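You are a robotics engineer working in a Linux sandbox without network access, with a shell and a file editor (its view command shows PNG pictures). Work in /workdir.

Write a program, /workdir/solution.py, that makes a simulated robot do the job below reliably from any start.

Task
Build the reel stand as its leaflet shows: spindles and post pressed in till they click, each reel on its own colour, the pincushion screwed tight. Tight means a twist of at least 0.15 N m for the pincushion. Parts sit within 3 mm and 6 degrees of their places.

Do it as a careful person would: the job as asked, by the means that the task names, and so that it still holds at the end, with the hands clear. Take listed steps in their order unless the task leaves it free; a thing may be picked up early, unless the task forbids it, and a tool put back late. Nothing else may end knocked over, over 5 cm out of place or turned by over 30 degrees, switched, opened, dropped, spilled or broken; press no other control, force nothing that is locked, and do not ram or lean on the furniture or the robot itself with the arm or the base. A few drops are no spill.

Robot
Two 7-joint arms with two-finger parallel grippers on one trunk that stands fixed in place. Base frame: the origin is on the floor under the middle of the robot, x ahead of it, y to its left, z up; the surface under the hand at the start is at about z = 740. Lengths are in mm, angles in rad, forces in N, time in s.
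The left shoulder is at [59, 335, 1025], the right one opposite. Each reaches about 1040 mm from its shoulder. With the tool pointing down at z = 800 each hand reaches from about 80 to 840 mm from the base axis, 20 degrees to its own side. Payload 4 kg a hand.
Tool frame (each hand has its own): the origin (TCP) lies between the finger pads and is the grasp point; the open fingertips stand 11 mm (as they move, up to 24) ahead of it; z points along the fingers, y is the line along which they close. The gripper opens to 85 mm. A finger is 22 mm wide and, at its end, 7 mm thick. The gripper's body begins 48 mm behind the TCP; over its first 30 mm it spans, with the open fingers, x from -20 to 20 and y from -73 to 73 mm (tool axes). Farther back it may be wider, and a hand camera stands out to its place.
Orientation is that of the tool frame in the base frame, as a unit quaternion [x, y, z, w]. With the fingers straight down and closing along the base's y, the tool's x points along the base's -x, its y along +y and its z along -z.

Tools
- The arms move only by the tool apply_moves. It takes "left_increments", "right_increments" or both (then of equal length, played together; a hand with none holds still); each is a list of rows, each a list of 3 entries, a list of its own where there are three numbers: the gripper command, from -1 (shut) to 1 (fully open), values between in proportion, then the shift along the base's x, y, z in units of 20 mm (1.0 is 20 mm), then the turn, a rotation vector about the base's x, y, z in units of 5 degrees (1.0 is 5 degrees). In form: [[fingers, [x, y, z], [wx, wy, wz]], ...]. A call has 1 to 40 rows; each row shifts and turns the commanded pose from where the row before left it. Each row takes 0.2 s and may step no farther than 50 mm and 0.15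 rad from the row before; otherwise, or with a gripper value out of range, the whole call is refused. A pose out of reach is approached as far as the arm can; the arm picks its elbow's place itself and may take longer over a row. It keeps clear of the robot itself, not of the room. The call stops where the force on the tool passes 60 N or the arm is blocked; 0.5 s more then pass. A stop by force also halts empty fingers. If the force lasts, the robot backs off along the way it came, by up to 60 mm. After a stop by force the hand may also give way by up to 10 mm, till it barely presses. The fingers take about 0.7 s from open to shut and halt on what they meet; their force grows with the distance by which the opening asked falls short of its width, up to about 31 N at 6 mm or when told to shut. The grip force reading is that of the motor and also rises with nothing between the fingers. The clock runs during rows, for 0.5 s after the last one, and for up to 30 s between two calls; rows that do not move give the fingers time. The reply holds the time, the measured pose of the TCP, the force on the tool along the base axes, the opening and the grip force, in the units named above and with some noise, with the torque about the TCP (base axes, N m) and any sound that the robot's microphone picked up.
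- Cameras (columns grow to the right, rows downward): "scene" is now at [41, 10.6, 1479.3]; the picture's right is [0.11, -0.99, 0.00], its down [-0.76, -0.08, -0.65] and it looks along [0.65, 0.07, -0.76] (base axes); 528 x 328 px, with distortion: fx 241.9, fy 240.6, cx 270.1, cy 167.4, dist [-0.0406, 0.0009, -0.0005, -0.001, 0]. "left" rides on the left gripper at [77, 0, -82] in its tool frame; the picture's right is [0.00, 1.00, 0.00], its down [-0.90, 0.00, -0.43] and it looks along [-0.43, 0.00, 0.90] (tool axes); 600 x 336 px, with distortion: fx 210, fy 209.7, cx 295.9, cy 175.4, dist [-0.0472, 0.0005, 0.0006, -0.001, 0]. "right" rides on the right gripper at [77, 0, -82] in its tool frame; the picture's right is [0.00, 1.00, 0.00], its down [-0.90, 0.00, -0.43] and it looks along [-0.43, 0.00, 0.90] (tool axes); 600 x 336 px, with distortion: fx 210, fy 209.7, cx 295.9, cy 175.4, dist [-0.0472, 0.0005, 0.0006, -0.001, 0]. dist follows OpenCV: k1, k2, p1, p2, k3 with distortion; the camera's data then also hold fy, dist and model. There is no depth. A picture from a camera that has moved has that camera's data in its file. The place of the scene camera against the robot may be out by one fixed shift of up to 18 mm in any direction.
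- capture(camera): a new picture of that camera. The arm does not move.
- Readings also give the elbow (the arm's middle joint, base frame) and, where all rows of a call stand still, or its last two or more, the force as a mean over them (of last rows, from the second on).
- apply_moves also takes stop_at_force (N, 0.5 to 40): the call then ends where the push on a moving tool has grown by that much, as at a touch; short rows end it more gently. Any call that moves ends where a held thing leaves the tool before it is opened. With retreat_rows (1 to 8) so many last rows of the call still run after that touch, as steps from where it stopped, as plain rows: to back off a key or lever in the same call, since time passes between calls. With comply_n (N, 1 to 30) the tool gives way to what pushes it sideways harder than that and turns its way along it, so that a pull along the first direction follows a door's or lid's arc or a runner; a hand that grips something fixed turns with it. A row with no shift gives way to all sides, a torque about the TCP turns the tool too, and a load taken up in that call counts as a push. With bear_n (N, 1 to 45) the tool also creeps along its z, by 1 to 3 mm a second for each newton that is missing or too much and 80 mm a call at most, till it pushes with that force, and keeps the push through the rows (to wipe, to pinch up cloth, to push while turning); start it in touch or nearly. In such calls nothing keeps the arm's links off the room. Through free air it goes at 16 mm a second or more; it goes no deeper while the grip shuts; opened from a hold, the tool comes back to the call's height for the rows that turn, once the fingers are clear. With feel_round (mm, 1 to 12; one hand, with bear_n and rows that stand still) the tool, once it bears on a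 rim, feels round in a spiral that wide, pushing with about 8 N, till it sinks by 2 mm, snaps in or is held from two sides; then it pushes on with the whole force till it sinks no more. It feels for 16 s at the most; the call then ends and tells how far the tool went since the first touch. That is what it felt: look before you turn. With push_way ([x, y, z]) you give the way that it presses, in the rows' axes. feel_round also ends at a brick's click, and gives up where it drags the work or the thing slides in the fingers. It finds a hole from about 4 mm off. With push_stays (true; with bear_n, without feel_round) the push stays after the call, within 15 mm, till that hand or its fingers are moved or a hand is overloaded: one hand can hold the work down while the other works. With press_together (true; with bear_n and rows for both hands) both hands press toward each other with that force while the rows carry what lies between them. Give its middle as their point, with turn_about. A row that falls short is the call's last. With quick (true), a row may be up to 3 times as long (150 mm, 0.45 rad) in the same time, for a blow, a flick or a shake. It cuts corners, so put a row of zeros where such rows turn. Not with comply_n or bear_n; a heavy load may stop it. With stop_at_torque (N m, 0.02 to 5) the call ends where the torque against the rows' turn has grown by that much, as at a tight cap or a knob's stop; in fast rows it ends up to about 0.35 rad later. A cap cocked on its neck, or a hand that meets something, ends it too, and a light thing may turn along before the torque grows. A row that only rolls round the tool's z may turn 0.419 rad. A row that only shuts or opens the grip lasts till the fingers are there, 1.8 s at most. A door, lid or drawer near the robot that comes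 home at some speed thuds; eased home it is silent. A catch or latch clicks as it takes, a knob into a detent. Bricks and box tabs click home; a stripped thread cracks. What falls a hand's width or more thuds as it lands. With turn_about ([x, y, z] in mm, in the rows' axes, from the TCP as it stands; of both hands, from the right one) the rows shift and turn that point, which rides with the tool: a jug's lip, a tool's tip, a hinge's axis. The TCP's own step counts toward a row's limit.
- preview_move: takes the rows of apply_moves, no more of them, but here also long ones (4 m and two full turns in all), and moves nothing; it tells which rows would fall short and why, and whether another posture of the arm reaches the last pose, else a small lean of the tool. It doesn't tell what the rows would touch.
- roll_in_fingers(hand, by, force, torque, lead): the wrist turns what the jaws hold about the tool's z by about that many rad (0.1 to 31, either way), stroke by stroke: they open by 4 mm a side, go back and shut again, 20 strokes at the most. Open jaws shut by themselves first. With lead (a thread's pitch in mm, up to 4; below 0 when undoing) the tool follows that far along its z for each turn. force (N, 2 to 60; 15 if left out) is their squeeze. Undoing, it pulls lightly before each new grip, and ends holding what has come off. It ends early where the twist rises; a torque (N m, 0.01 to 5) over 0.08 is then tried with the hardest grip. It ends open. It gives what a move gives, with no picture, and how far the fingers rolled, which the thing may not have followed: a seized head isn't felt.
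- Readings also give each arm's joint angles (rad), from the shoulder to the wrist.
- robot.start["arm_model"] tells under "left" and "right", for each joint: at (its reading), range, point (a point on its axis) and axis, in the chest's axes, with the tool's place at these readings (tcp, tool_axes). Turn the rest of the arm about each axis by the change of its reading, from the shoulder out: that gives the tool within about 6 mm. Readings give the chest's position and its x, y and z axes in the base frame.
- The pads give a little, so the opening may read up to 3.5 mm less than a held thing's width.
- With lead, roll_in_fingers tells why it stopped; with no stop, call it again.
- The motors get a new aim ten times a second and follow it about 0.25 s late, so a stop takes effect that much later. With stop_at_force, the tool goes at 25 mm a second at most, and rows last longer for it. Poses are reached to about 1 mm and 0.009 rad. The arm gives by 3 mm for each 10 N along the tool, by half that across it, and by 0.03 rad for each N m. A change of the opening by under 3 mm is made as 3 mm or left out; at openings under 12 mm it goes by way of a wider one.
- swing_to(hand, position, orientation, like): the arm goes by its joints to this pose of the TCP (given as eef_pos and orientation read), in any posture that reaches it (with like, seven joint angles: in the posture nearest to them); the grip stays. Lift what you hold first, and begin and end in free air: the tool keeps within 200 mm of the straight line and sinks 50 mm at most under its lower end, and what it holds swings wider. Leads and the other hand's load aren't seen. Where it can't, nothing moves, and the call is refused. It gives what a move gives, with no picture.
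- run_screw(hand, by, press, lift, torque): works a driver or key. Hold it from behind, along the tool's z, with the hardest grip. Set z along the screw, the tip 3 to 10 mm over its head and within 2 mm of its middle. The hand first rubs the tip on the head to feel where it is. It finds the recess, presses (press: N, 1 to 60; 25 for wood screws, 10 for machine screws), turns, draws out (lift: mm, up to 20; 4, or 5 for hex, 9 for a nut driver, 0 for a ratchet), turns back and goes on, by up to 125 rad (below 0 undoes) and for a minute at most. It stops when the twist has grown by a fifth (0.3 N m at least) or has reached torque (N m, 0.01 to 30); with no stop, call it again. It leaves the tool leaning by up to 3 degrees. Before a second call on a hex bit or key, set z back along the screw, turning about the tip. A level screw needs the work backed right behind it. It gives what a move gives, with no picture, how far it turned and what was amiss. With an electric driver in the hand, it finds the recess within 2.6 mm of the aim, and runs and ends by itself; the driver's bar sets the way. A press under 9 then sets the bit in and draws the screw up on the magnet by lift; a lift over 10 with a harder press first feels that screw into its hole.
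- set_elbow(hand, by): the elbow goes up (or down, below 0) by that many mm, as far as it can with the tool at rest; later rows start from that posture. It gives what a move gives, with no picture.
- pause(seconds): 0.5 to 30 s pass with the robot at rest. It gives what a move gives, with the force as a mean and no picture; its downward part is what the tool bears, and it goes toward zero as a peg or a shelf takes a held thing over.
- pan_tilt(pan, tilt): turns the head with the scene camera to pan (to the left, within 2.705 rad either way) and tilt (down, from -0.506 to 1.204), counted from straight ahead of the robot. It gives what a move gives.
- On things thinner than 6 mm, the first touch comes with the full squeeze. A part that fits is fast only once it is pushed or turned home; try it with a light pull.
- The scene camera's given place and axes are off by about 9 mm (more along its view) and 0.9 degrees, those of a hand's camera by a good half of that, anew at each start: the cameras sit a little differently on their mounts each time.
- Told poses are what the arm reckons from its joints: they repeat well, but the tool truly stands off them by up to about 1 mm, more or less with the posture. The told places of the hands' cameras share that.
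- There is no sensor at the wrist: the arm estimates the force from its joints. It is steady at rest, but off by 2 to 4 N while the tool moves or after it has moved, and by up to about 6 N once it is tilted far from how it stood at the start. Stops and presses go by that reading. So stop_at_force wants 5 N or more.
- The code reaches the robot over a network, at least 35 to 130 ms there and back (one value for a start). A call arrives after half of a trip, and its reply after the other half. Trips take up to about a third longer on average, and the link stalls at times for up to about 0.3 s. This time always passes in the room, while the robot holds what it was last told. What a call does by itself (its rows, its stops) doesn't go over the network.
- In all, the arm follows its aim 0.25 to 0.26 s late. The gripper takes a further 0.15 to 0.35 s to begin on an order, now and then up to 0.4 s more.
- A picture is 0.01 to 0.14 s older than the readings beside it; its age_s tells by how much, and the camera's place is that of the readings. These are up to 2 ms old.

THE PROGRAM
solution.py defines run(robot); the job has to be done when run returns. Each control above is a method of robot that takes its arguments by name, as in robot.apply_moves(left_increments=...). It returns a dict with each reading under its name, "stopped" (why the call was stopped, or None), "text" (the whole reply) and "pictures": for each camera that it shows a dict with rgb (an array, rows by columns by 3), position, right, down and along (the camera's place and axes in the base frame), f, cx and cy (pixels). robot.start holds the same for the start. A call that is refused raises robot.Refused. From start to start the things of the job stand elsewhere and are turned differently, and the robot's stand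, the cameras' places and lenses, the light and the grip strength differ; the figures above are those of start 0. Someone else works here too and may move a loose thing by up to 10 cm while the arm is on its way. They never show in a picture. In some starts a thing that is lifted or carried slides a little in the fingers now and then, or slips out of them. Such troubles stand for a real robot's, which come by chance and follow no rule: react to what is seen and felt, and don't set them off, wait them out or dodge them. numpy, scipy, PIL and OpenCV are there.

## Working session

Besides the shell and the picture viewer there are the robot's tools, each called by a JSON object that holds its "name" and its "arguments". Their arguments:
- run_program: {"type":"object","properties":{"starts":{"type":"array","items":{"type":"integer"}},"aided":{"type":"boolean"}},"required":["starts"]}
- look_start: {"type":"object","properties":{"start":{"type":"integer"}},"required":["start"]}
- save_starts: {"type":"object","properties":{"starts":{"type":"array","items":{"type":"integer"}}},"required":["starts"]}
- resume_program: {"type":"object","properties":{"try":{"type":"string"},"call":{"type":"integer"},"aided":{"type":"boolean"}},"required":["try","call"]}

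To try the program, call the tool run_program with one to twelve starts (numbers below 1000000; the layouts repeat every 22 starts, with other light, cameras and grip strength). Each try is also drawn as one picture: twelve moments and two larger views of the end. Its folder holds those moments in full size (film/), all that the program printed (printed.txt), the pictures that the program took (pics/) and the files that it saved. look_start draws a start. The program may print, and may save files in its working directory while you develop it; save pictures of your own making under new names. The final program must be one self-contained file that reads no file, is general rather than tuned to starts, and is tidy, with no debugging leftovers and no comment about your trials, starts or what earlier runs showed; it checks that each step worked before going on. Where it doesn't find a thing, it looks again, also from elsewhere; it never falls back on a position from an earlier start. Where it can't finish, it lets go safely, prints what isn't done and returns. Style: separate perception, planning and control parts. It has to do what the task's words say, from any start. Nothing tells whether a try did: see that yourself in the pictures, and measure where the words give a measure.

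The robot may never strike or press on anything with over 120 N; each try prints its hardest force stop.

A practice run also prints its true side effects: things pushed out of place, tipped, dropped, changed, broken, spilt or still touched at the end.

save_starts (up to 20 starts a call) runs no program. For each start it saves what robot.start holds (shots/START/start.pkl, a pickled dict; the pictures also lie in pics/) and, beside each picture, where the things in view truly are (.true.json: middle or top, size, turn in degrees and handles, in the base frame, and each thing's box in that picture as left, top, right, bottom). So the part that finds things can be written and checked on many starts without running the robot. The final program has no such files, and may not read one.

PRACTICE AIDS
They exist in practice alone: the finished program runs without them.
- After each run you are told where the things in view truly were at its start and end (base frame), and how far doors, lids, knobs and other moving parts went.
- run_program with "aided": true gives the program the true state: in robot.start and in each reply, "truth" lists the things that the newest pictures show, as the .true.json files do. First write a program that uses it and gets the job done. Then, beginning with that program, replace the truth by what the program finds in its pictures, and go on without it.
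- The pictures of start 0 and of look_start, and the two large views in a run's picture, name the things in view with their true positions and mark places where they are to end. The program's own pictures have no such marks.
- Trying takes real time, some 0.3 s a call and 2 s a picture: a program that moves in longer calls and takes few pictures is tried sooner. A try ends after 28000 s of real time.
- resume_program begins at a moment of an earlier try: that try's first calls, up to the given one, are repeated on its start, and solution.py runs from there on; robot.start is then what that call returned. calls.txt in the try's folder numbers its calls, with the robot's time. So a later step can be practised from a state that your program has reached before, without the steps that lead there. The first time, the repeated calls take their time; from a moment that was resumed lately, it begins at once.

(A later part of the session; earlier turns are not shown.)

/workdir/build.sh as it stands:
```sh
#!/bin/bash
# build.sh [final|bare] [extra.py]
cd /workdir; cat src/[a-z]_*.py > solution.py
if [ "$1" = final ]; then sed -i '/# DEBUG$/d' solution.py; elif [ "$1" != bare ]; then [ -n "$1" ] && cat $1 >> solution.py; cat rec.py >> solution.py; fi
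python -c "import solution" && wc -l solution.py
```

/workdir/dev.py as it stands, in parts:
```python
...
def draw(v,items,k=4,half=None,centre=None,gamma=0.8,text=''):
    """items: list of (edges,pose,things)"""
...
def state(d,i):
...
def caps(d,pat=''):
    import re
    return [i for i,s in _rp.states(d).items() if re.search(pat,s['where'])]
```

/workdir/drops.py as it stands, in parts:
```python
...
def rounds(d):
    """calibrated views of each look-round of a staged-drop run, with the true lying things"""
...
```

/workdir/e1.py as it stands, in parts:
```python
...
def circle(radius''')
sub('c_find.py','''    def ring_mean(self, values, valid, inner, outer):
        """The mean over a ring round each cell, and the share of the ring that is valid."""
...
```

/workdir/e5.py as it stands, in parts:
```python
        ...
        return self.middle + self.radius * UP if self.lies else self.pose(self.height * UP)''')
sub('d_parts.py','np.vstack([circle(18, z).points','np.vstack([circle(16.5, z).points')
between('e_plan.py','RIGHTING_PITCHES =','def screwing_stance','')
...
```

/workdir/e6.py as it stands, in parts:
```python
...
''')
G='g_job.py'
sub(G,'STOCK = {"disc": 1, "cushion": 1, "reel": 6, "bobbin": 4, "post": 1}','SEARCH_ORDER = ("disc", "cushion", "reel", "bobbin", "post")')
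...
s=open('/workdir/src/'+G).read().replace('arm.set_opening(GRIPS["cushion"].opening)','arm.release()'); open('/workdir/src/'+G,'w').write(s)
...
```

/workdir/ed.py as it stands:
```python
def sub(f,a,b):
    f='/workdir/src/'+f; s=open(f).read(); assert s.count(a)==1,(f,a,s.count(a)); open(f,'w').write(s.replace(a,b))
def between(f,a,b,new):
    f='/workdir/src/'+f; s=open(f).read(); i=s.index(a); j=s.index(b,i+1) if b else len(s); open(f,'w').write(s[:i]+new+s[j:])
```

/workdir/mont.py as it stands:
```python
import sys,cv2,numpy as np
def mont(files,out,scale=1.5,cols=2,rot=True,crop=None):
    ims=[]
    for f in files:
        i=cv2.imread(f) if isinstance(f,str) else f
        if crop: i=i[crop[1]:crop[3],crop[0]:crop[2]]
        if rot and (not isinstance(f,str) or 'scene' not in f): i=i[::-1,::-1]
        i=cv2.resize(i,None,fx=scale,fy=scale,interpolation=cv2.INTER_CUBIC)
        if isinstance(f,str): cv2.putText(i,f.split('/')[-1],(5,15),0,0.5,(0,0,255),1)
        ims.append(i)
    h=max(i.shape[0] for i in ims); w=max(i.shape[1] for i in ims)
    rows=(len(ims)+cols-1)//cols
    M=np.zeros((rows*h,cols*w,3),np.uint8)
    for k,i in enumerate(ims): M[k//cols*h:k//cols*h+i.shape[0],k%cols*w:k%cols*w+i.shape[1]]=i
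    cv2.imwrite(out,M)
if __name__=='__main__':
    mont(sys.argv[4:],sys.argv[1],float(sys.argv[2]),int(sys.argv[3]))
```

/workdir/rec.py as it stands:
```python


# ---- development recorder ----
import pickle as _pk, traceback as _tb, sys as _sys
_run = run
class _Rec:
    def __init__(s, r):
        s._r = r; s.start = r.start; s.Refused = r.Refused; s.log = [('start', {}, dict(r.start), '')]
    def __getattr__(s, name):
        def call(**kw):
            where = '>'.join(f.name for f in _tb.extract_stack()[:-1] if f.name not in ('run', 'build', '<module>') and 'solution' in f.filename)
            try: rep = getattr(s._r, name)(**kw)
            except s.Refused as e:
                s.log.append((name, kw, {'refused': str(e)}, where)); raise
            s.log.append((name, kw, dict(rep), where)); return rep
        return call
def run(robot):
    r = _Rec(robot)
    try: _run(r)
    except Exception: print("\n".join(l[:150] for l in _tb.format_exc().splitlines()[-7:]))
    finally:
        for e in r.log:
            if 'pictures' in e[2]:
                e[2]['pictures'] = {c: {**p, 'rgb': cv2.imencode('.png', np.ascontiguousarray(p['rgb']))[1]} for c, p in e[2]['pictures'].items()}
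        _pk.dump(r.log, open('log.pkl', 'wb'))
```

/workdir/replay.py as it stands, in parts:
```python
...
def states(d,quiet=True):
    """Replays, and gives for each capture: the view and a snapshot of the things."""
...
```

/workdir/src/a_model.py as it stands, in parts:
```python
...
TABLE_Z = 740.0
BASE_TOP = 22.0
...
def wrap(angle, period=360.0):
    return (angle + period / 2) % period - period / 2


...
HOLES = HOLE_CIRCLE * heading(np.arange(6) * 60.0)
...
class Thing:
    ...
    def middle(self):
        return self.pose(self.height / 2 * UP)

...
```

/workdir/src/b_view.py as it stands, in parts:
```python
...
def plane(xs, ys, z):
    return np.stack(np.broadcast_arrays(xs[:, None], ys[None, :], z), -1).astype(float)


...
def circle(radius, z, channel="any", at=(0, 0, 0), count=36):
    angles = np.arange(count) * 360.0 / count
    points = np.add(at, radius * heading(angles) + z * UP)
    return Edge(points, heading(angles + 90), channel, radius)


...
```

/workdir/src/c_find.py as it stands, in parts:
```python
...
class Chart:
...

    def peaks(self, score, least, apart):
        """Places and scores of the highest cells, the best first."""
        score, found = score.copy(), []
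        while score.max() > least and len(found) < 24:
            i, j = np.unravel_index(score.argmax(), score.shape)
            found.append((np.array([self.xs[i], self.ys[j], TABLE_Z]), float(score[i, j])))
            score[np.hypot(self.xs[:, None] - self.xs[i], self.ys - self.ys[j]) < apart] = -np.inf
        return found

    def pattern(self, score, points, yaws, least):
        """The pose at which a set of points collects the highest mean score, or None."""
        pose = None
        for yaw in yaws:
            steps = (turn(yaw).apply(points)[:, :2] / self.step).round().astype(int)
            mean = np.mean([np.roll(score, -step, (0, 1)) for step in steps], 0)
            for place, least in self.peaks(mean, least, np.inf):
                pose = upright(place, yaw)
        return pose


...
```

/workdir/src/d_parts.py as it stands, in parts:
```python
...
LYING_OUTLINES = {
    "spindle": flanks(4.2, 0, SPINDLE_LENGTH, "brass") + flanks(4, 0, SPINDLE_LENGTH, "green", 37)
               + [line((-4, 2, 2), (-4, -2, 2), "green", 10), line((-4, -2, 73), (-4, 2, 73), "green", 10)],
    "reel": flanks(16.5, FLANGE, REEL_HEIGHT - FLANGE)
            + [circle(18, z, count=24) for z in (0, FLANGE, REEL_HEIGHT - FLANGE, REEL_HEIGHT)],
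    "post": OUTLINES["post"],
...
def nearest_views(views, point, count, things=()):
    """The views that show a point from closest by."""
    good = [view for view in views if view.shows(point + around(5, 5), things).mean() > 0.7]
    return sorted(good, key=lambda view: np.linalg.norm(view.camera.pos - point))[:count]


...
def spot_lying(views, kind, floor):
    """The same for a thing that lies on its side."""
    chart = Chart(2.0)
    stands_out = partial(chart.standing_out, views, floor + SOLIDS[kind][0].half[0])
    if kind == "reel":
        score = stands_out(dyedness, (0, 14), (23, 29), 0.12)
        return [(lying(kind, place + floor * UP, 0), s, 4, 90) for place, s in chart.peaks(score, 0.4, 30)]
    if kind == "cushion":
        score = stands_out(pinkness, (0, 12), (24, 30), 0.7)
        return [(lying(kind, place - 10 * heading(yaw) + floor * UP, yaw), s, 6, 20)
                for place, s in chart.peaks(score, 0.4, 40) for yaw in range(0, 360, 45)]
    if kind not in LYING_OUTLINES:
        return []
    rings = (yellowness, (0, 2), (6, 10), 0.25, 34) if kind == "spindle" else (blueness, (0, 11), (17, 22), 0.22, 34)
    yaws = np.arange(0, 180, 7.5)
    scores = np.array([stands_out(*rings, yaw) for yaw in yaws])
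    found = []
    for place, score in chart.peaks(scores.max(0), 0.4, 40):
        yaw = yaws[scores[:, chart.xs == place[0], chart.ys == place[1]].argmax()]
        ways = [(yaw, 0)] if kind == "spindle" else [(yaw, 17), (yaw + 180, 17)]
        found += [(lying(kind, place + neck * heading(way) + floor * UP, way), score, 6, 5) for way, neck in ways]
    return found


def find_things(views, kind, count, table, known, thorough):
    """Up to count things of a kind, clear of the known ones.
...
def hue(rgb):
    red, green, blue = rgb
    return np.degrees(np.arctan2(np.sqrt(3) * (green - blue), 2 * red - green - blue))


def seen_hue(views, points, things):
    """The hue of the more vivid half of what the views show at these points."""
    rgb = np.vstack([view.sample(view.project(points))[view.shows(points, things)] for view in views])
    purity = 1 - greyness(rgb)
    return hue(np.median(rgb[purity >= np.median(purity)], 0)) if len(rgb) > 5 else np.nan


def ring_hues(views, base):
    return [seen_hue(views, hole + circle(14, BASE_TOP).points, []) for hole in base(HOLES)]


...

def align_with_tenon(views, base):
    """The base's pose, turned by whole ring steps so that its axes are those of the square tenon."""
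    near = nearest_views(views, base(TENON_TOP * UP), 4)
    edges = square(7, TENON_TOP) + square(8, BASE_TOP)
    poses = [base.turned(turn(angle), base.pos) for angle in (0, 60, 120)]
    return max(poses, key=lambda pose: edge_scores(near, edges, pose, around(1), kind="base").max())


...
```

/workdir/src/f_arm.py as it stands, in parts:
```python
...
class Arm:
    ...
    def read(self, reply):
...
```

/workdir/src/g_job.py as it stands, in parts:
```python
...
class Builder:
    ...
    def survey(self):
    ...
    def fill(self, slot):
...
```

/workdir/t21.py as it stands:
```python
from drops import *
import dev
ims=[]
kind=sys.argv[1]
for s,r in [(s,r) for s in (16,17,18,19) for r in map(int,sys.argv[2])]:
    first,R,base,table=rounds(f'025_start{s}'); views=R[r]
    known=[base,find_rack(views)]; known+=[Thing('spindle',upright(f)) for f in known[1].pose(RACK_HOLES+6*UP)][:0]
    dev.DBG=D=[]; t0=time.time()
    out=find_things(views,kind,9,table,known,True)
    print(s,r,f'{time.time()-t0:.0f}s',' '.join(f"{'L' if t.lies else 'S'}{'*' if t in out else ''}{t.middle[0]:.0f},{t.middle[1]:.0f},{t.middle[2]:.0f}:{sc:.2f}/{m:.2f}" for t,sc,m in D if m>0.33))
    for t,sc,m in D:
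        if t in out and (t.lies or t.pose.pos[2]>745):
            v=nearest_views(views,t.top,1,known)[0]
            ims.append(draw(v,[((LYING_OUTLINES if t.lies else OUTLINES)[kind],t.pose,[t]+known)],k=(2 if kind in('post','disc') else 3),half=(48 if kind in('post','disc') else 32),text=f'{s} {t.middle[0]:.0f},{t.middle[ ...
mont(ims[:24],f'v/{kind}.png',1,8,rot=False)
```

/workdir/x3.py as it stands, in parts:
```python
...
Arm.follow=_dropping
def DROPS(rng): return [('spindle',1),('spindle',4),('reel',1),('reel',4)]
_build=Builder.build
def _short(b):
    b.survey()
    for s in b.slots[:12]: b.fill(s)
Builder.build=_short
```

View /workdir/v/a.png

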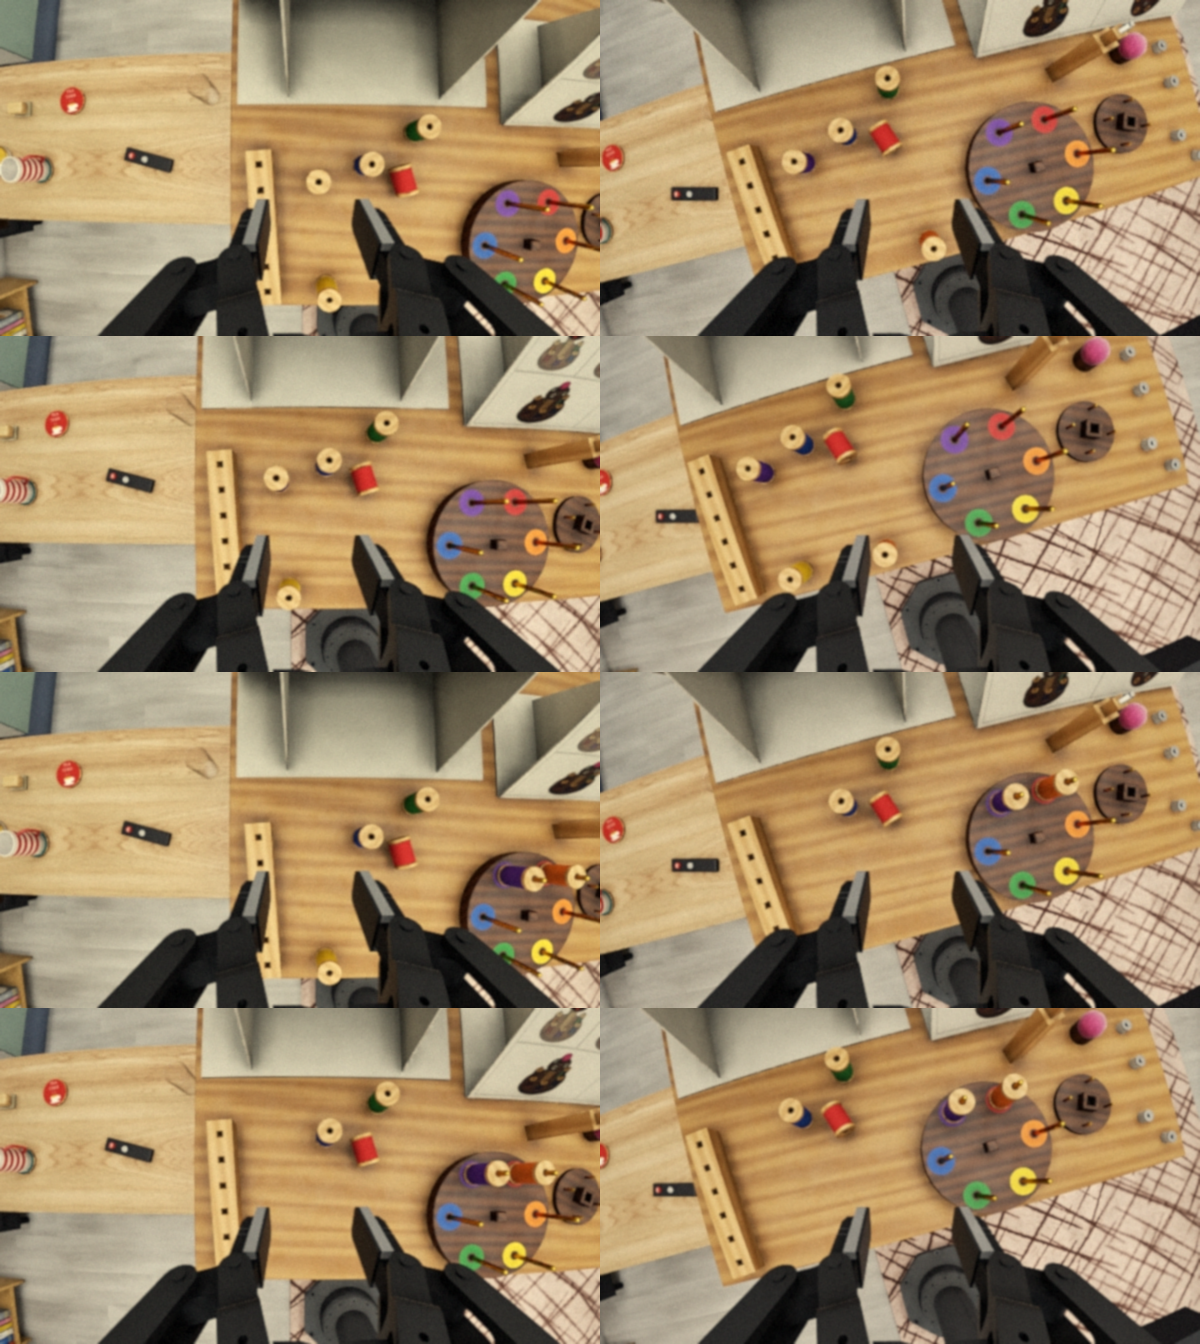

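```bash
cd /workdir && cat > t32.py <<'E'
from dev import *
import dev
d='031_start18'; C=caps(d,'look_again'); ims=[]
for k in range(0,len(C),6):
    if not 270<C[k]<440: continue
    S=[state(d,i) for i in C[k:k+6]]; s=state(d,[i for i in caps(d) if i>C[k+5]][0]); views=[q.v for q in S]
    known=[s.base,s.rack]+s.mounted+[t for t in s.loose if t.kind in('disc','cushion')]
    dev.DBG=D=[]; t0=time.time()
    out=find_things(views,'reel',6-sum(t.kind=='reel' for t in s.mounted),s.table,known,True)
    print(C[k],f'{time.time()-t0:.0f}s',' '.join(f"{'L' if t.lies else 'S'}{'*' if t in out else ''}{t.middle[0]:.0f},{t.middle[1]:.0f},{t.middle[2]:.0f}:{sc:.2f}/{m:.2f}" for t,sc,m in D if m>0.3 or np.linalg.norm(t.middle[:2]-[731,161])<30))
    for t,sc,m in D:
        if np.linalg.norm(t.middle[:2]-[731,161])<30 and t.lies and t.middle[2]<765:
            for v in nearest_views(views,t.top,3,known)[:2]: ims.append(draw(v,[(LYING_OUTLINES['reel'],t.pose,[t]+known)],k=3,half=32,text=f'{C[k]} {sc:.2f} {m:.2f}'))
mont(ims,'v/a.png',1,7,rot=False)
E
python t32.py; cat > t33.py <<'E'
from dev import *
import os
thread = np.vstack([circle(16.5, z).points for z in (14, 20, 26, 32)])
for d in sorted(os.listdir('runs')):
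    if d<'020' or not os.path.exists(f'runs/{d}/states.pkl'): continue
    C=caps(d,'survey'); views=[state(d,i).v for i in C]; s=state(d,[i for i in caps(d) if i>C[-1]][0])
    R=sorted([t for t in s.loose if t.kind=='reel'],key=lambda t:wrap(s.hues[t.ring]-40))
    print(d,np.round([s.hues[t.ring] for t in R]),np.round([seen_hue(views,t.pose(thread),s.things) for t in R]))
E
python t33.py
```

```text
272 8s S*729,298,763:0.98/0.74 S*755,221,763:0.98/0.72 S*810,136,763:0.98/0.76 S*554,136,763:0.97/0.74 S*554,281,763:0.97/0.83 S523,-368,763:0.67/0.33 L733,171,758:0.98/0.28 L809,136,758:0.87/0.34 L559,281,758:0.61/0.32 L736,148,758:0.50/0.32 L726,296,758:0.44/0.30
288 8s S*554,280,763:0.98/0.87 S*754,220,763:0.98/0.77 S*728,297,763:0.98/0.79 S*553,136,763:0.98/0.89 S*809,135,763:0.97/0.86 S510,-412,763:0.93/0.33 S503,-293,763:0.63/0.31 L730,170,758:0.98/0.34 L807,137,758:0.97/0.31 L557,149,758:0.75/0.30 L726,298,758:0.64/0.36 L871,-328,758:0.40/0.41
305 9s S*728,298,763:0.98/0.83 S*754,221,763:0.98/0.86 S*810,135,763:0.97/0.85 S*554,136,763:0.96/0.78 S*554,282,763:0.96/0.91 S883,-328,763:0.77/0.36 S518,-414,763:0.69/0.35 S506,-126,763:0.64/0.37 S767,-450,763:0.63/0.33 S641,-442,763:0.63/0.37 S540,-436,763:0.62/0.45 S518,-195,763:0.61/0.35 L733,169,758:0.98/0.29 L553,139,758:0.94/0.41 L733,148,758:0.57/0.29 L553,290,758:0.53/0.41
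321 8s S*729,297,763:0.98/0.90 S*755,220,763:0.98/0.89 S*810,135,763:0.98/0.86 S*554,135,763:0.97/0.89 S*554,280,763:0.94/0.84 S507,337,763:0.77/0.31 L733,169,758:0.98/0.29 L809,136,758:0.86/0.33 L560,273,758:0.73/0.37 L752,219,758:0.58/0.31 L729,296,758:0.47/0.31 L727,148,758:0.45/0.22 L867,401,758:0.45/0.31
337 9s S*754,220,763:0.98/0.88 S*728,298,763:0.98/0.82 S*809,136,763:0.98/0.90 S*553,136,763:0.98/0.90 S*554,281,763:0.97/0.92 S506,-386,763:0.72/0.40 S*568,-419,763:0.55/0.46 L727,171,758:0.98/0.44 L555,133,758:0.65/0.34 L727,296,758:0.55/0.34 L733,149,758:0.46/0.28 L559,280,758:0.41/0.34
396 7s S*754,220,763:0.98/0.90 S*809,135,763:0.98/0.86 S*554,280,763:0.94/0.87 S503,341,763:0.80/0.30 S528,-312,763:0.58/0.34 L732,171,758:0.98/0.29 L560,271,758:0.63/0.33 L735,150,758:0.54/0.36
426 7s S*754,220,763:0.98/0.83 S*809,135,763:0.97/0.81 S885,-332,763:0.67/0.37 S501,-212,763:0.63/0.32 L*731,161,758:0.98/0.71 L809,135,758:0.98/0.34 L865,-336,758:0.43/0.40
020_start4 [ -80.    3.   33.   52.  117. -145.] [ -74.    3.   19.   44.  111. -138.]
020_start5 [ -81.    4.   34.   53.  116. -141.] [ -71.    4.   20.   41.  101. -135.]
021_start0 [ -82.    3.   32.   52.  119. -145.] [ -75.    3.   20.   44.  110. -138.]
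021_start1 [ -91.    2.   33.   52.  126. -145.] [ -81.    2.   20.   45.  116. -138.]
021_start6 [ -83.    3.   32.   52.  120. -143.] [ -75.    3.   20.   41.  109. -138.]
021_start7 [ -79.    4.   33.   51.  116. -145.] [ -73.    3.   19.   44.  106. -137.]
021_start8 [ -83.    3.   33.   53.  119. -145.] [ -78.    3.   20.   44.  112. -142.]
021_start9 [ -86.    2.   33.   51.  125. -147.] [ -81.    3.   20.   43.  113. -138.]
024_start10 [ -71.    4.   34.   51.  117. -149.] [ -82.    4.   20.   44.  111. -137.]
024_start12 [ -80.    3.   33.   53.  118. -145.] [ -75.    3.   19.   42.  104. -136.]
026_start16 [ -87.    3.   32.   54.  122. -144.] [ -79.    3.   19.   44.  111. -138.]
027_start17 [ -84.    3.   35.   54.  118. -143.] [ -76.    4.   20.   43.   91. -138.]
027_start18 [ -83.    3.   33.   53.  120. -144.] [ -76.    3.   20.   44.  112. -137.]
028_start19 [ -87.    3.   33.   54.  120. -142.] [ -74.    3.   20.   43.  109. -139.]
028_start20 [ -87.    3.   32.   52.  121. -143.] [ -78.    3.   20.   43.  104. -138.]
028_start21 [ -82.    3.   32.   52.  118. -144.] [ -78.    4.   19.   44.  108. -137.]
031_start17 [ -83.    4.   35.   53.  118. -143.] [ -75.    3.   20.   43.   97. -138.]
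031_start18 [ -83.    3.   34.   53.  120. -144.] [ -78.    2.   20.   44.  111. -138.]
```

View /workdir/v/a.png

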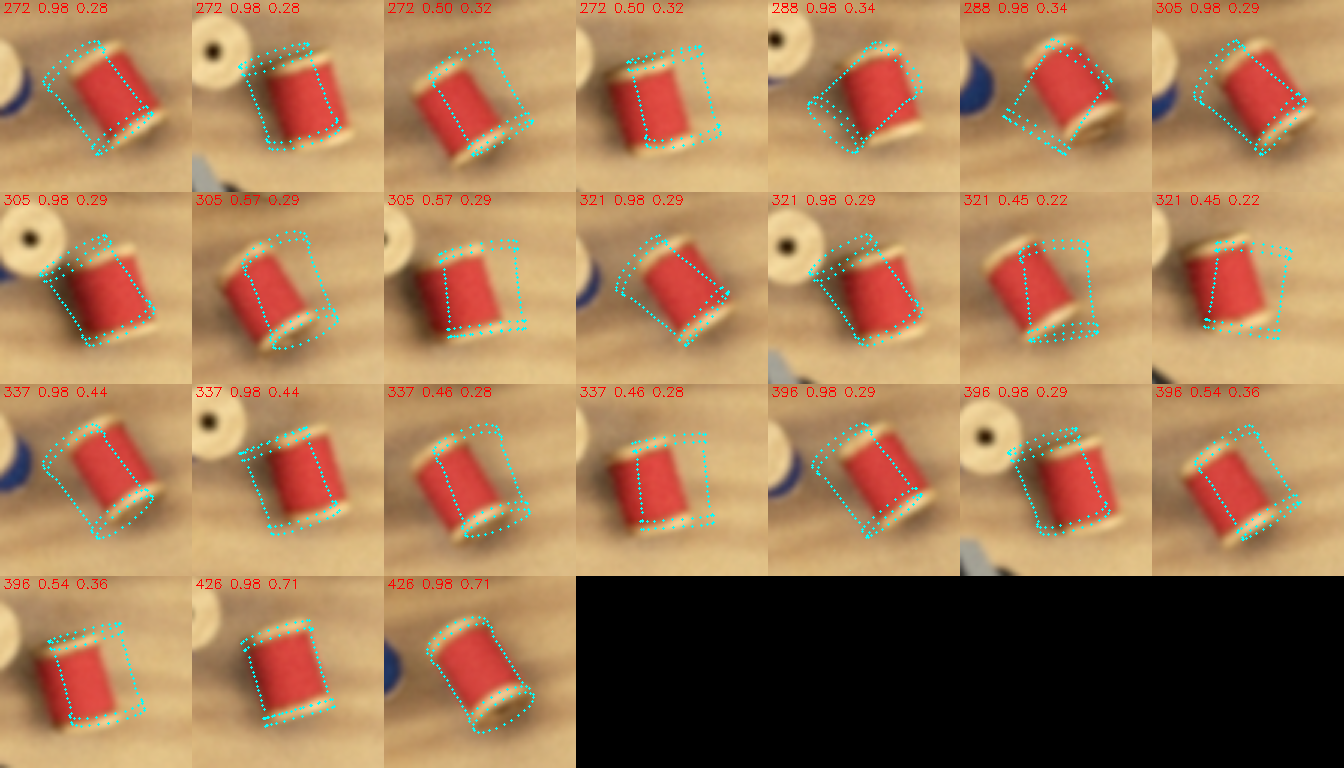

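```bash
cd /workdir && python - <<'E'
from ed import *
between('c_find.py','    def peaks(','    def pattern(','''    def peaks(self, score, least, apart):
        """Places and scores of the highest cells, the best first; of a flat top, its middle."""
        score, found, cells = score.copy(), [], plane(self.xs, self.ys, TABLE_Z)
        while (top := score.max()) > least and len(found) < 24:
            away = np.linalg.norm(cells - cells[score == top][0], axis=-1)
            flat = (away < min(apart, 20)) & (score >= 0.95 * top)
            found.append((cells[flat].mean(0), float(top)))
            score[away < apart] = -np.inf
        return found

''')
sub('d_parts.py','''        yaw = yaws[scores[:, chart.xs == place[0], chart.ys == place[1]].argmax()]''','''        yaw = yaws[scores[:, abs(chart.xs - place[0]).argmin(), abs(chart.ys - place[1]).argmin()].argmax()]''')
between('d_parts.py','def ring_hues(','def align_with_tenon','''def thread_hues(views, base):
    """The hue of the thread that belongs on each ring; from orange to green it is redder than the paint."""
    paint = np.array([seen_hue(views, hole + circle(14, BASE_TOP).points, []) for hole in base(HOLES)])
    return paint - np.interp(paint, (3, 33, 52, 120, 180), (0, 13, 9, 10, 0))


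def name_reels(views, reels, hues, things):
    """Gives each reel the number of the ring of its colour; hues maps free rings to their hue."""
    thread = np.vstack([circle(16.5, z).points for z in (14, 20, 26, 32)])
    own = np.array([seen_hue(views, reel.pose(thread), things) for reel in reels])
    apart = np.nan_to_num(wrap(own[:, None] - np.array(list(hues.values()))), nan=90.0)
    for reel, ring in zip(*linear_sum_assignment(np.log1p((apart / 6) ** 2))):
        reels[reel].ring = list(hues)[ring]


''')
sub('g_job.py','ring_hues(','thread_hues(')
E
python t32.py | cut -c1-330; python t21.py spindle 0 | cut -c1-600; python t21.py reel 12 | cut -c1-400
```

```text
272 8s S*729,299,763:0.98/0.72 S*755,221,763:0.98/0.72 S*810,136,763:0.98/0.75 S*554,136,763:0.97/0.76 S*554,281,763:0.97/0.84 S523,-368,763:0.67/0.33 L*731,162,758:0.98/0.59 L809,136,758:0.87/0.34 L555,135,758:0.82/0.34 L559,281,758:0.61/0.31 L736,148,758:0.50/0.32 L728,296,758:0.44/0.33
288 7s S*554,280,763:0.98/0.87 S*754,220,763:0.98/0.78 S*728,297,763:0.98/0.81 S*553,136,763:0.98/0.89 S*809,135,763:0.97/0.86 S510,-412,763:0.93/0.33 S503,-293,763:0.63/0.31 L*730,161,758:0.98/0.72 L806,137,758:0.97/0.31 L557,149,758:0.75/0.30 L726,298,758:0.64/0.35 L870,-329,758:0.40/0.39
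305 7s S*728,298,763:0.98/0.83 S*754,221,763:0.98/0.86 S*810,135,763:0.97/0.85 S*554,136,763:0.96/0.78 S*554,282,763:0.96/0.92 S883,-328,763:0.77/0.36 S518,-414,763:0.69/0.35 S506,-126,763:0.64/0.37 S767,-450,763:0.63/0.33 S641,-442,763:0.63/0.37 S540,-436,763:0.62/0.45 S518,-195,763:0.61/0.35 L*731,161,758:0.98/0.69 L553,139,75
321 6s S*729,297,763:0.98/0.90 S*755,220,763:0.98/0.89 S*810,135,763:0.98/0.86 S*554,135,763:0.97/0.89 S*554,281,763:0.94/0.91 S507,337,763:0.77/0.35 L*731,161,758:0.98/0.66 L809,136,758:0.86/0.33 L560,273,758:0.73/0.37 L752,219,758:0.58/0.31 L727,297,758:0.47/0.32 L734,147,758:0.45/0.31 L867,401,758:0.45/0.31
337 9s S*754,220,763:0.98/0.87 S*728,298,763:0.98/0.80 S*809,136,763:0.98/0.89 S*553,136,763:0.98/0.91 S*554,281,763:0.97/0.92 S506,-386,763:0.72/0.40 S568,-419,763:0.55/0.46 L*730,161,758:0.98/0.70 L809,136,758:0.91/0.35 L555,134,758:0.65/0.33 L727,296,758:0.55/0.34 L733,149,758:0.46/0.28 L559,280,758:0.41/0.34 L865,36,758:0.40
396 7s S*754,220,763:0.98/0.90 S*810,135,763:0.98/0.88 S*554,281,763:0.94/0.88 S503,341,763:0.80/0.30 S528,-312,763:0.58/0.34 L*731,161,758:0.98/0.70 L809,136,758:0.85/0.32 L735,150,758:0.54/0.36
426 8s S*754,220,763:0.98/0.84 S*809,135,763:0.97/0.81 S501,-212,763:0.63/0.32 L*731,161,758:0.98/0.71 L809,135,758:0.98/0.34 L865,-336,758:0.43/0.40
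16 0 14s L*693,113,744:0.70/0.96
17 0 15s L*612,268,744:0.63/0.65
18 0 15s L*681,91,744:0.61/0.72
19 0 17s 
16 1 8s S*775,216,763:0.98/1.00 S*772,128,763:0.98/1.00 S*566,188,763:0.97/0.98 S*555,-53,763:0.96/0.99 S520,-383,763:0.83/0.37 S575,-490,763:0.69/0.34 S679,-500,763:0.65/0.35 L553,-57,758:0.94/0.42 L776,-302,758:0.92/0.35 L773,127,758:0.78/0.35 L*629,181,758:0.67/0.74 S*736,0,785:0.98/0.96 L737,6,780:0.64/0.39
16 2 9s S*775,216,763:0.98/1.00 S*772,129,763:0.98/1.00 S*555,-53,763:0.96/0.97 S565,-478,763:0.85/0.34 S519,-382,763:0.80/0.34 S512,-313,763:0.69/0.43 S681,-500,763:0.68/0.35 S805,-511,763:0.61/0.38 S599,-488,763:0.58/0.38 L*611,112,758:0.98/0.83 L553,-58,758:0.96/0.38 L*629,181,758:0.68/0.76 L749,-156,758:0.60/0.37 S*736,1,785:0.98/0.93 L737,6,780:0.64/0.39
17 1 8s S*649,289,763:0.98/0.97 S*717,157,763:0.98/1.00 S*757,177,763:0.98/1.00 S*743,422,763:0.98/0.83 S*530,192,763:0.97/0.77 S515,329,763:0.95/0.37 S521,-251,763:0.82/0.40 L756,179,758:0.76/0.35 L720,156,758:0.71/0.36
17 2 9s S*649,289,763:0.98/0.99 S*717,157,763:0.98/1.00 S*758,177,763:0.98/1.00 S*743,422,763:0.98/0.82 S517,303,763:0.61/0.38 L720,158,758:0.68/0.33 L762,179,758:0.66/0.36 L675,127,758:0.61/0.42
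18 1 8s S*754,220,763:0.98/0.95 S*703,136,763:0.98/0.97 S*788,139,763:0.98/0.92 S*553,135,763:0.97/0.93 S*554,281,763:0.94/0.93 S512,-386,763:0.79/0.39 S607,-373,763:0.71/0.35 S529,-312,763:0.57/0.33 L*743,178,758:0.98/0.67 L555,133,758:0.81/0.34 L752,222,758:0.55/0.35
18 2 8s S*754,220,763:0.98/0.90 S*703,136,763:0.98/0.96 S*788,139,763:0.98/0.90 S*553,281,763:0.94/0.87 S511,-387,763:0.78/0.34 S605,-373,763:0.72/0.38 L*743,178,758:0.98/0.65 L558,282,758:0.76/0.35 L703,133,758:0.71/0.33 L755,-58,758:0.67/0.42 L753,222,758:0.55/0.35
19 1 7s S*783,312,763:0.98/0.90 S*601,75,763:0.98/0.96 S*571,-65,763:0.95/0.93 S*578,319,763:0.94/1.00 S522,-348,763:0.87/0.37 S603,-535,763:0.63/0.41 S517,-324,763:0.53/0.40 S497,-101,763:0.52/0.35 L*720,35,758:0.98/0.85 L587,320,758:0.97/0.39 L570,-60,758:0.96/0.39 L557,-179,758:0.91/0.42 L*802,80,758:0.65/0.55 L865,305,758:0.50/0.36 L728,-203,780:0.96/0.35
19 2 9s S*783,312,763:0.98/0.91 S*689,90,763:0.98/0.94 S*578,319,763:0.97/1.00 S*571,-64,763:0.95/0.79 S521,-348,763:0.93/0.44 S601,-537,763:0.66/0.41 S802,-527,763:0.60/0.37 S802,-557,763:0.55/0.37 L*750,55,758:0.98/0.83 L570,-68,758:0.96/0.41 L688,86,758:0.74/0.36 L*802,80,758:0.65/0.51 L579,320,758:0.59/0.43 L725,-200,780:0.51/0.34
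```

```bash
cd /workdir && cat > t34.py <<'E'
from drops import *
ims=[]
for s,r in((17,2),(18,2),(19,0)):
    first,R,base,table=rounds(f'025_start{s}'); views=R[r]
    V=nearest_views(views,np.array([690,100,750.]),2)
    ims+=[cv2.resize((255*np.clip(v.rgb,0,1)).astype(np.uint8)[:,:,::-1],None,fx=1,fy=1) for v in V]
mont(ims,'v/a.png',1,2,rot=False)
E
python t34.py
```

```text
(no output)
```

View /workdir/v/a.png

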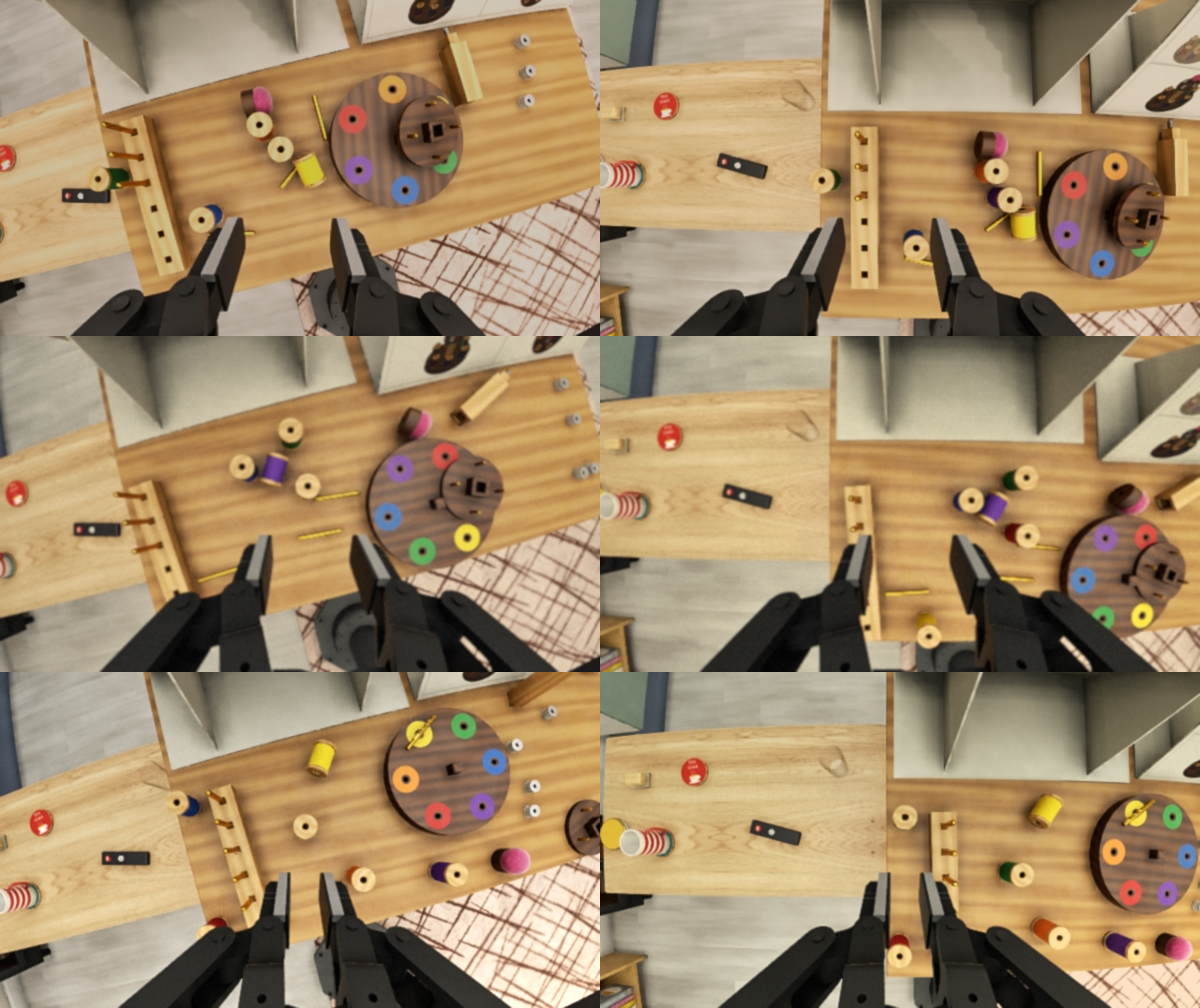

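```bash
cd /workdir && python - <<'E'
s=open('x3.py').read(); i=s.index('def DROPS')
open('x3.py','w').write(s[:i]+'''def DROPS(rng): return [('spindle',1),('spindle',4),('reel',1),('reel',4)]
def _short(b):
    b.survey()
    for s in b.slots[:12]: b.fill(s)
Builder.build=_short
''')
open('x6.py','w').write(s[:i]+'''def DROPS(rng): return [('post',1),('disc',1),('bobbin',1),('bobbin',4),('cushion',1)]
''')
E
./build.sh x3.py
```

```text
2003 solution.py
```

{"name": "run_program", "arguments": {"starts": [3,5,17]}}

```text
start 3: the program ran to its end; ended at 1010 s after 556 calls; force stops 0; side effects: none; picture: runs/032_start3/film.png
truly, at the start (base frame, mm): reel stand base middle [706.0, -1.0, 758.0], turned -87.0 degrees; red cotton reel middle [556.0, 93.0, 763.0], turned -137.0 degrees; orange cotton reel middle [544.0, 12.0, 763.0], turned -141.0 degrees; yellow cotton reel middle [660.0, 419.0, 763.0], turned -44.0 degrees; green cotton reel middle [650.0, 185.0, 763.0], turned 5.0 degrees; blue cotton reel middle [727.0, 175.0, 763.0], turned -78.0 degrees; purple cotton reel middle [647.0, 267.0, 763.0], turned -144.0 degrees; bobbin disc middle [603.0, -255.0, 752.0], turned -83.0 degrees; bobbin middle [699.0, -309.0, 746.0], turned 120.0 degrees; bobbin middle [730.0, -169.0, 746.0], turned 3.0 degrees; bobbin middle [549.0, -150.0, 746.0], turned 83.0 degrees; bobbin middle [761.0, -261.0, 746.0], turned -100.0 degrees; spindle middle [590.0, 352.0, 783.0], turned -92.0 degrees; spindle middle [630.0, 350.0, 783.0], turned -92.0 degrees; spindle middle [670.0, 349.0, 783.0], turned -92.0 degrees; spindle middle [710.0, 347.0, 783.0], turned -92.0 degrees
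truly, at the end (base frame, mm): reel stand base middle [709.0, 0.0, 758.0], turned -89.0 degrees; red cotton reel middle [641.0, 37.0, 785.0], turned -137.0 degrees; orange cotton reel middle [708.0, 77.0, 785.0], turned -127.0 degrees; yellow cotton reel middle [776.0, 39.0, 785.0], turned -74.0 degrees; green cotton reel middle [778.0, -37.0, 785.0], turned -78.0 degrees; blue cotton reel middle [711.0, -78.0, 785.0], turned 65.0 degrees; purple cotton reel middle [643.0, -41.0, 785.0], turned -170.0 degrees; bobbin disc middle [603.0, -255.0, 752.0], turned -83.0 degrees; bobbin middle [699.0, -309.0, 746.0], turned 120.0 degrees; bobbin middle [730.0, -169.0, 746.0], turned 3.0 degrees; bobbin middle [549.0, -150.0, 746.0], turned 83.0 degrees; bobbin middle [761.0, -261.0, 746.0], turned -100.0 degrees; spindle middle [776.0, 40.0, 786.0], turned 154.0 degrees; spindle middle [778.0, -38.0, 786.0], turned -124.0 degrees; spindle middle [708.0, 78.0, 786.0], turned -38.0 degrees; spindle middle [711.0, -78.0, 786.0], turned -128.0 degrees
Looking again: STAGED DROP spindle
  at 38
64 inspect spindle [605. 217. 744.] 0.81
lead -0.19 -0.65
64 right spindle [605. 217. 744.] left 8.0 lean 0 8 to [615. 209. 744.] 90
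77 set down spindle (0, 0) 0.3
79 right spindle [583. 229. 744.] left 0.0 lean -52 8 to [590. 354. 746.] 0
97 set down spindle (0, 0) 1.6
Looking again: STAGED DROP spindle
  at 151
178 inspect spindle [688.  40. 765.] 0.8
lead -0.52 -1.0
178 right spindle [688.  40. 765.] right 0.1 lean -24 8 to [590. 355. 746.] 0
197 set down spindle (0, 0) -0.7
Looking again: STAGED DROP reel
  at 291
318 inspect reel [594. 231. 758.] 0.68
318 right reel [594. 231. 758.] left 0.0 lean -24 36 to [598. 184. 740.] 0
337 set down reel (0, 0) -2.8
Looking again: STAGED DROP reel
  at 390
414 inspect reel [748. -56. 779.] 0.84
414 right reel [748. -56. 779.] right 8.0 lean -15 46.0 to [ 664. -380.  758.] 90
427 set down reel (0, 0) -1.4
429 right reel [ 643. -371.  758.] right 0.0 lean -24 36 to [ 643. -371.  740.] 0
Looking again: the reel isn't where it was
  at 434
460 inspect reel [ 632. -395.  758.] 0.7
460 right reel [ 632. -395.  758.] right 0.0 lean -30 36 to [ 643. -371.  740.] 0
478 set down reel (0, 0) -2.0

start 5: the program ran to its end; ended at 841 s after 479 calls; force stops 0; side effects: none; picture: runs/032_start5/film.png
truly, at the start (base frame, mm): reel stand base middle [719.0, 14.0, 758.0], turned -83.0 degrees; red cotton reel middle [799.0, 191.0, 763.0], turned -80.0 degrees; orange cotton reel middle [601.0, 186.0, 763.0], turned 78.0 degrees; yellow cotton reel middle [672.0, 413.0, 763.0], turned -45.0 degrees; green cotton reel middle [555.0, -25.0, 763.0], turned -15.0 degrees; blue cotton reel middle [600.0, 412.0, 763.0], turned 20.0 degrees; purple cotton reel middle [716.0, 248.0, 763.0], turned 149.0 degrees; bobbin disc middle [660.0, -200.0, 752.0], turned -117.0 degrees; bobbin middle [645.0, -305.0, 746.0], turned 32.0 degrees;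 bobbin middle [549.0, -332.0, 746.0], turned 81.0 degrees; bobbin middle [663.0, -354.0, 746.0], turned 103.0 degrees; bobbin middle [712.0, -314.0, 746.0], turned -144.0 degrees; spindle middle [595.0, 350.0, 783.0], turned -90.0 degrees; spindle middle [635.0, 350.0, 783.0], turned -90.0 degrees; spindle middle [675.0, 350.0, 783.0], turned -90.0 degrees; spindle middle [715.0, 350.0, 783.0], turned -90.0 degrees
truly, at the end (base frame, mm): reel stand base middle [720.0, 14.0, 758.0], turned -83.0 degrees; red cotton reel middle [649.0, 44.0, 785.0], turned -96.0 degrees; orange cotton reel middle [711.0, 91.0, 785.0], turned -51.0 degrees; yellow cotton reel middle [783.0, 61.0, 785.0], turned -95.0 degrees; green cotton reel middle [792.0, -17.0, 785.0], turned -8.0 degrees; blue cotton reel middle [729.0, -63.0, 785.0], turned -48.0 degrees; purple cotton reel middle [658.0, -32.0, 785.0], turned 125.0 degrees; bobbin disc middle [660.0, -200.0, 752.0], turned -117.0 degrees; bobbin middle [645.0, -305.0, 746.0], turned 32.0 degrees; bobbin middle [549.0, -332.0, 746.0], turned 81.0 degrees; bobbin middle [663.0, -354.0, 746.0], turned 103.0 degrees; bobbin middle [712.0, -314.0, 746.0], turned -144.0 degrees; spindle middle [783.0, 61.0, 786.0], turned -107.0 degrees; spindle middle [792.0, -17.0, 786.0], turned -118.0 degrees; spindle middle [711.0, 92.0, 786.0], turned -38.0 degrees; spindle middle [729.0, -63.0, 786.0], turned -122.0 degrees
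Looking again: STAGED DROP spindle
  at 38
65 inspect spindle [651. 228. 744.] 0.9
lead -0.56 -0.93
65 right spindle [651. 228. 744.] left 1.7 lean -15 8 to [595. 350. 746.] 0
85 set down spindle (0, 0) 1.6
Looking again: STAGED DROP spindle
  at 139
165 inspect spindle [614. 143. 744.] 0.94
lead -0.31 -0.97
165 right spindle [614. 143. 744.] right 0.0 lean -15 8 to [594. 351. 746.] 0
182 set down spindle (0, 0) 3.8
Looking again: STAGED DROP reel
  at 283
309 inspect reel [594. 384. 758.] 0.15
Looking again: no reel stands in sight
  at 346
Looking again: no reel stands in sight
  at 364
Looking again: STAGED DROP reel
  at 407

start 17: the program ran to its end; ended at 1287 s after 656 calls; force stops 0; side effects: none; picture: runs/032_start17/film.png
truly, at the start (base frame, mm): reel stand base middle [689.0, -23.0, 758.0], turned 172.0 degrees; red cotton reel middle [608.0, 175.0, 763.0], turned -52.0 degrees; orange cotton reel middle [778.0, 236.0, 763.0], turned 77.0 degrees; yellow cotton reel middle [530.0, 191.0, 763.0], turned 97.0 degrees; green cotton reel middle [743.0, 420.0, 763.0], turned -174.0 degrees; blue cotton reel middle [643.0, 289.0, 763.0], turned -9.0 degrees; purple cotton reel middle [708.0, 159.0, 763.0], turned -152.0 degrees; bobbin disc middle [567.0, -249.0, 752.0], turned 127.0 degrees; bobbin middle [803.0, -299.0, 746.0], turned 120.0 degrees; bobbin middle [724.0, -360.0, 746.0], turned 89.0 degrees; bobbin middle [688.0, -268.0, 746.0], turned 82.0 degrees; bobbin middle [748.0, -291.0, 746.0], turned -161.0 degrees; spindle middle [602.0, 362.0, 783.0], turned -89.0 degrees; spindle middle [642.0, 362.0, 783.0], turned -89.0 degrees; spindle middle [682.0, 363.0, 783.0], turned -89.0 degrees; spindle middle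 [722.0, 363.0, 783.0], turned -89.0 degrees
truly, at the end (base frame, mm): reel stand base middle [689.0, -23.0, 758.0], turned 172.0 degrees; red cotton reel middle [608.0, 175.0, 763.0], turned -52.0 degrees; orange cotton reel middle [779.0, 239.0, 763.0], turned 78.0 degrees; yellow cotton reel middle [530.0, 191.0, 763.0], turned 97.0 degrees; green cotton reel middle [743.0, 420.0, 763.0], turned -174.0 degrees; blue cotton reel middle [643.0, 289.0, 763.0], turned -9.0 degrees; purple cotton reel middle [708.0, 159.0, 763.0], turned -152.0 degrees; bobbin disc middle [567.0, -249.0, 752.0], turned 127.0 degrees; bobbin middle [803.0, -299.0, 746.0], turned 120.0 degrees; bobbin middle [724.0, -360.0, 746.0], turned 89.0 degrees; bobbin middle [688.0, -268.0, 746.0], turned 82.0 degrees; bobbin middle [748.0, -291.0, 746.0], turned -161.0 degrees; spindle middle [799.0, 205.0, 744.0], turned 64.0 degrees; spindle middle [737.0, 39.0, 786.0], turned -116.0 degrees; spindle middle [767.0, -33.0, 786.0], turned -119.0 degrees; spindle middle [642.0, -84.0, 786.0], turned 124.0 degrees
pect spindle [798. 207. 744.] 0.88
lead 0.25 0.4
Looking again: STAGED DROP spindle
  at 133
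162 inspect spindle [798. 207. 744.] 0.9
lead -0.38 -0.4
189 inspect spindle [798. 206. 744.] 0.87
lead 0.28 0.4
Looking again: the spindle isn't where it was
  at 196
221 inspect spindle [798. 206. 744.] 0.87
lead -0.39 -0.4
231 inspect spindle [691. -36. 763.] 0.72
lead 0.31 -0.97
231 right spindle [691. -36. 763.] left 8.0 lean -15 75.0 to [610.  83. 744.] 90
Looking again: the spindle isn't where it was
  at 235
262 inspect spindle [798. 206. 744.] 0.85
lead -0.39 -0.4
271 inspect spindle [691. -36. 764.] 0.72
lead 0.2 -0.97
271 right spindle [691. -36. 764.] left 8.1 lean -30 75.0 to [725. 236. 744.] 90
Looking again: the spindle isn't where it was
  at 276
304 inspect spindle [690. -36. 764.] 0.73
lead -0.15 -0.98
304 right spindle [690. -36. 764.] right 8.1 lean -15 75.0 to [ 664. -360.  744.] 90
Looking again: the spindle isn't where it was
  at 307
332 inspect spindle [798. 207. 744.] 0.88
lead -0.4 -0.4
344 inspect spindle [691. -36. 765.] 0.74
lead 0.38 -0.97
344 right spindle [691. -36. 765.] right 8.0 lean -30 75.0 to [ 662. -386.  744.] 90
Looking again: the spindle isn't where it was
  at 347
370 inspect spindle [798. 207. 744.] 0.84
lead -0.4 -0.4
396 inspect spindle [798. 207. 744.] 0.89
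lead 0.25 0.4
Looking again: the spindle isn't where it was
  at 400
426 inspect spindle [798. 206. 744.] 0.89
lead -0.37 -0.4
436 inspect spindle [691. -36. 764.] 0.75
lead 0.15 -0.97
436 right spindle [691. -36. 764.] right 8.7 lean 0 8 to [ 662. -386.  744.] 90
452 set down spindle (0, 0) -1.6
454 right spindle [ 628. -371.  744.] left 0.0 lean -52 8 to [601. 364. 746.] 0
480 set down spindle (0, 0) -0.4
511 inspect spindle [798. 207. 744.] 0.86
lead 0.34 0.4
Looking again: no spindle stands in sight
  at 511
538 inspect spindle [798. 207. 744.] 0.88
lead -0.27 -0.4
Looking again: no spindle stands in sight
  at 538
560 inspect spindle [798. 207. 744.] 0.9
lead -0.32 -0.41
Looking again: no spindle stands in sight
  at 560
Looking again: the spindle isn't where it was
  at 581
606 inspect spindle [798. 207. 744.] 0.85
lead -0.32 -0.4
Looking again: no spindle stands in sight
  at 606
633 inspect spindle [798. 206. 744.] 0.91
lead -0.41 -0.41
Looking again: no spindle stands in sight
  at 633
Looking again: the spindle isn't where it was
  at 655
Stopped: the spindle couldn't be fitted. Not done: 1 x spindle, 6 x reel, 1 x post, 1 x disc, 4 x bobbin, 1 x cushion
```

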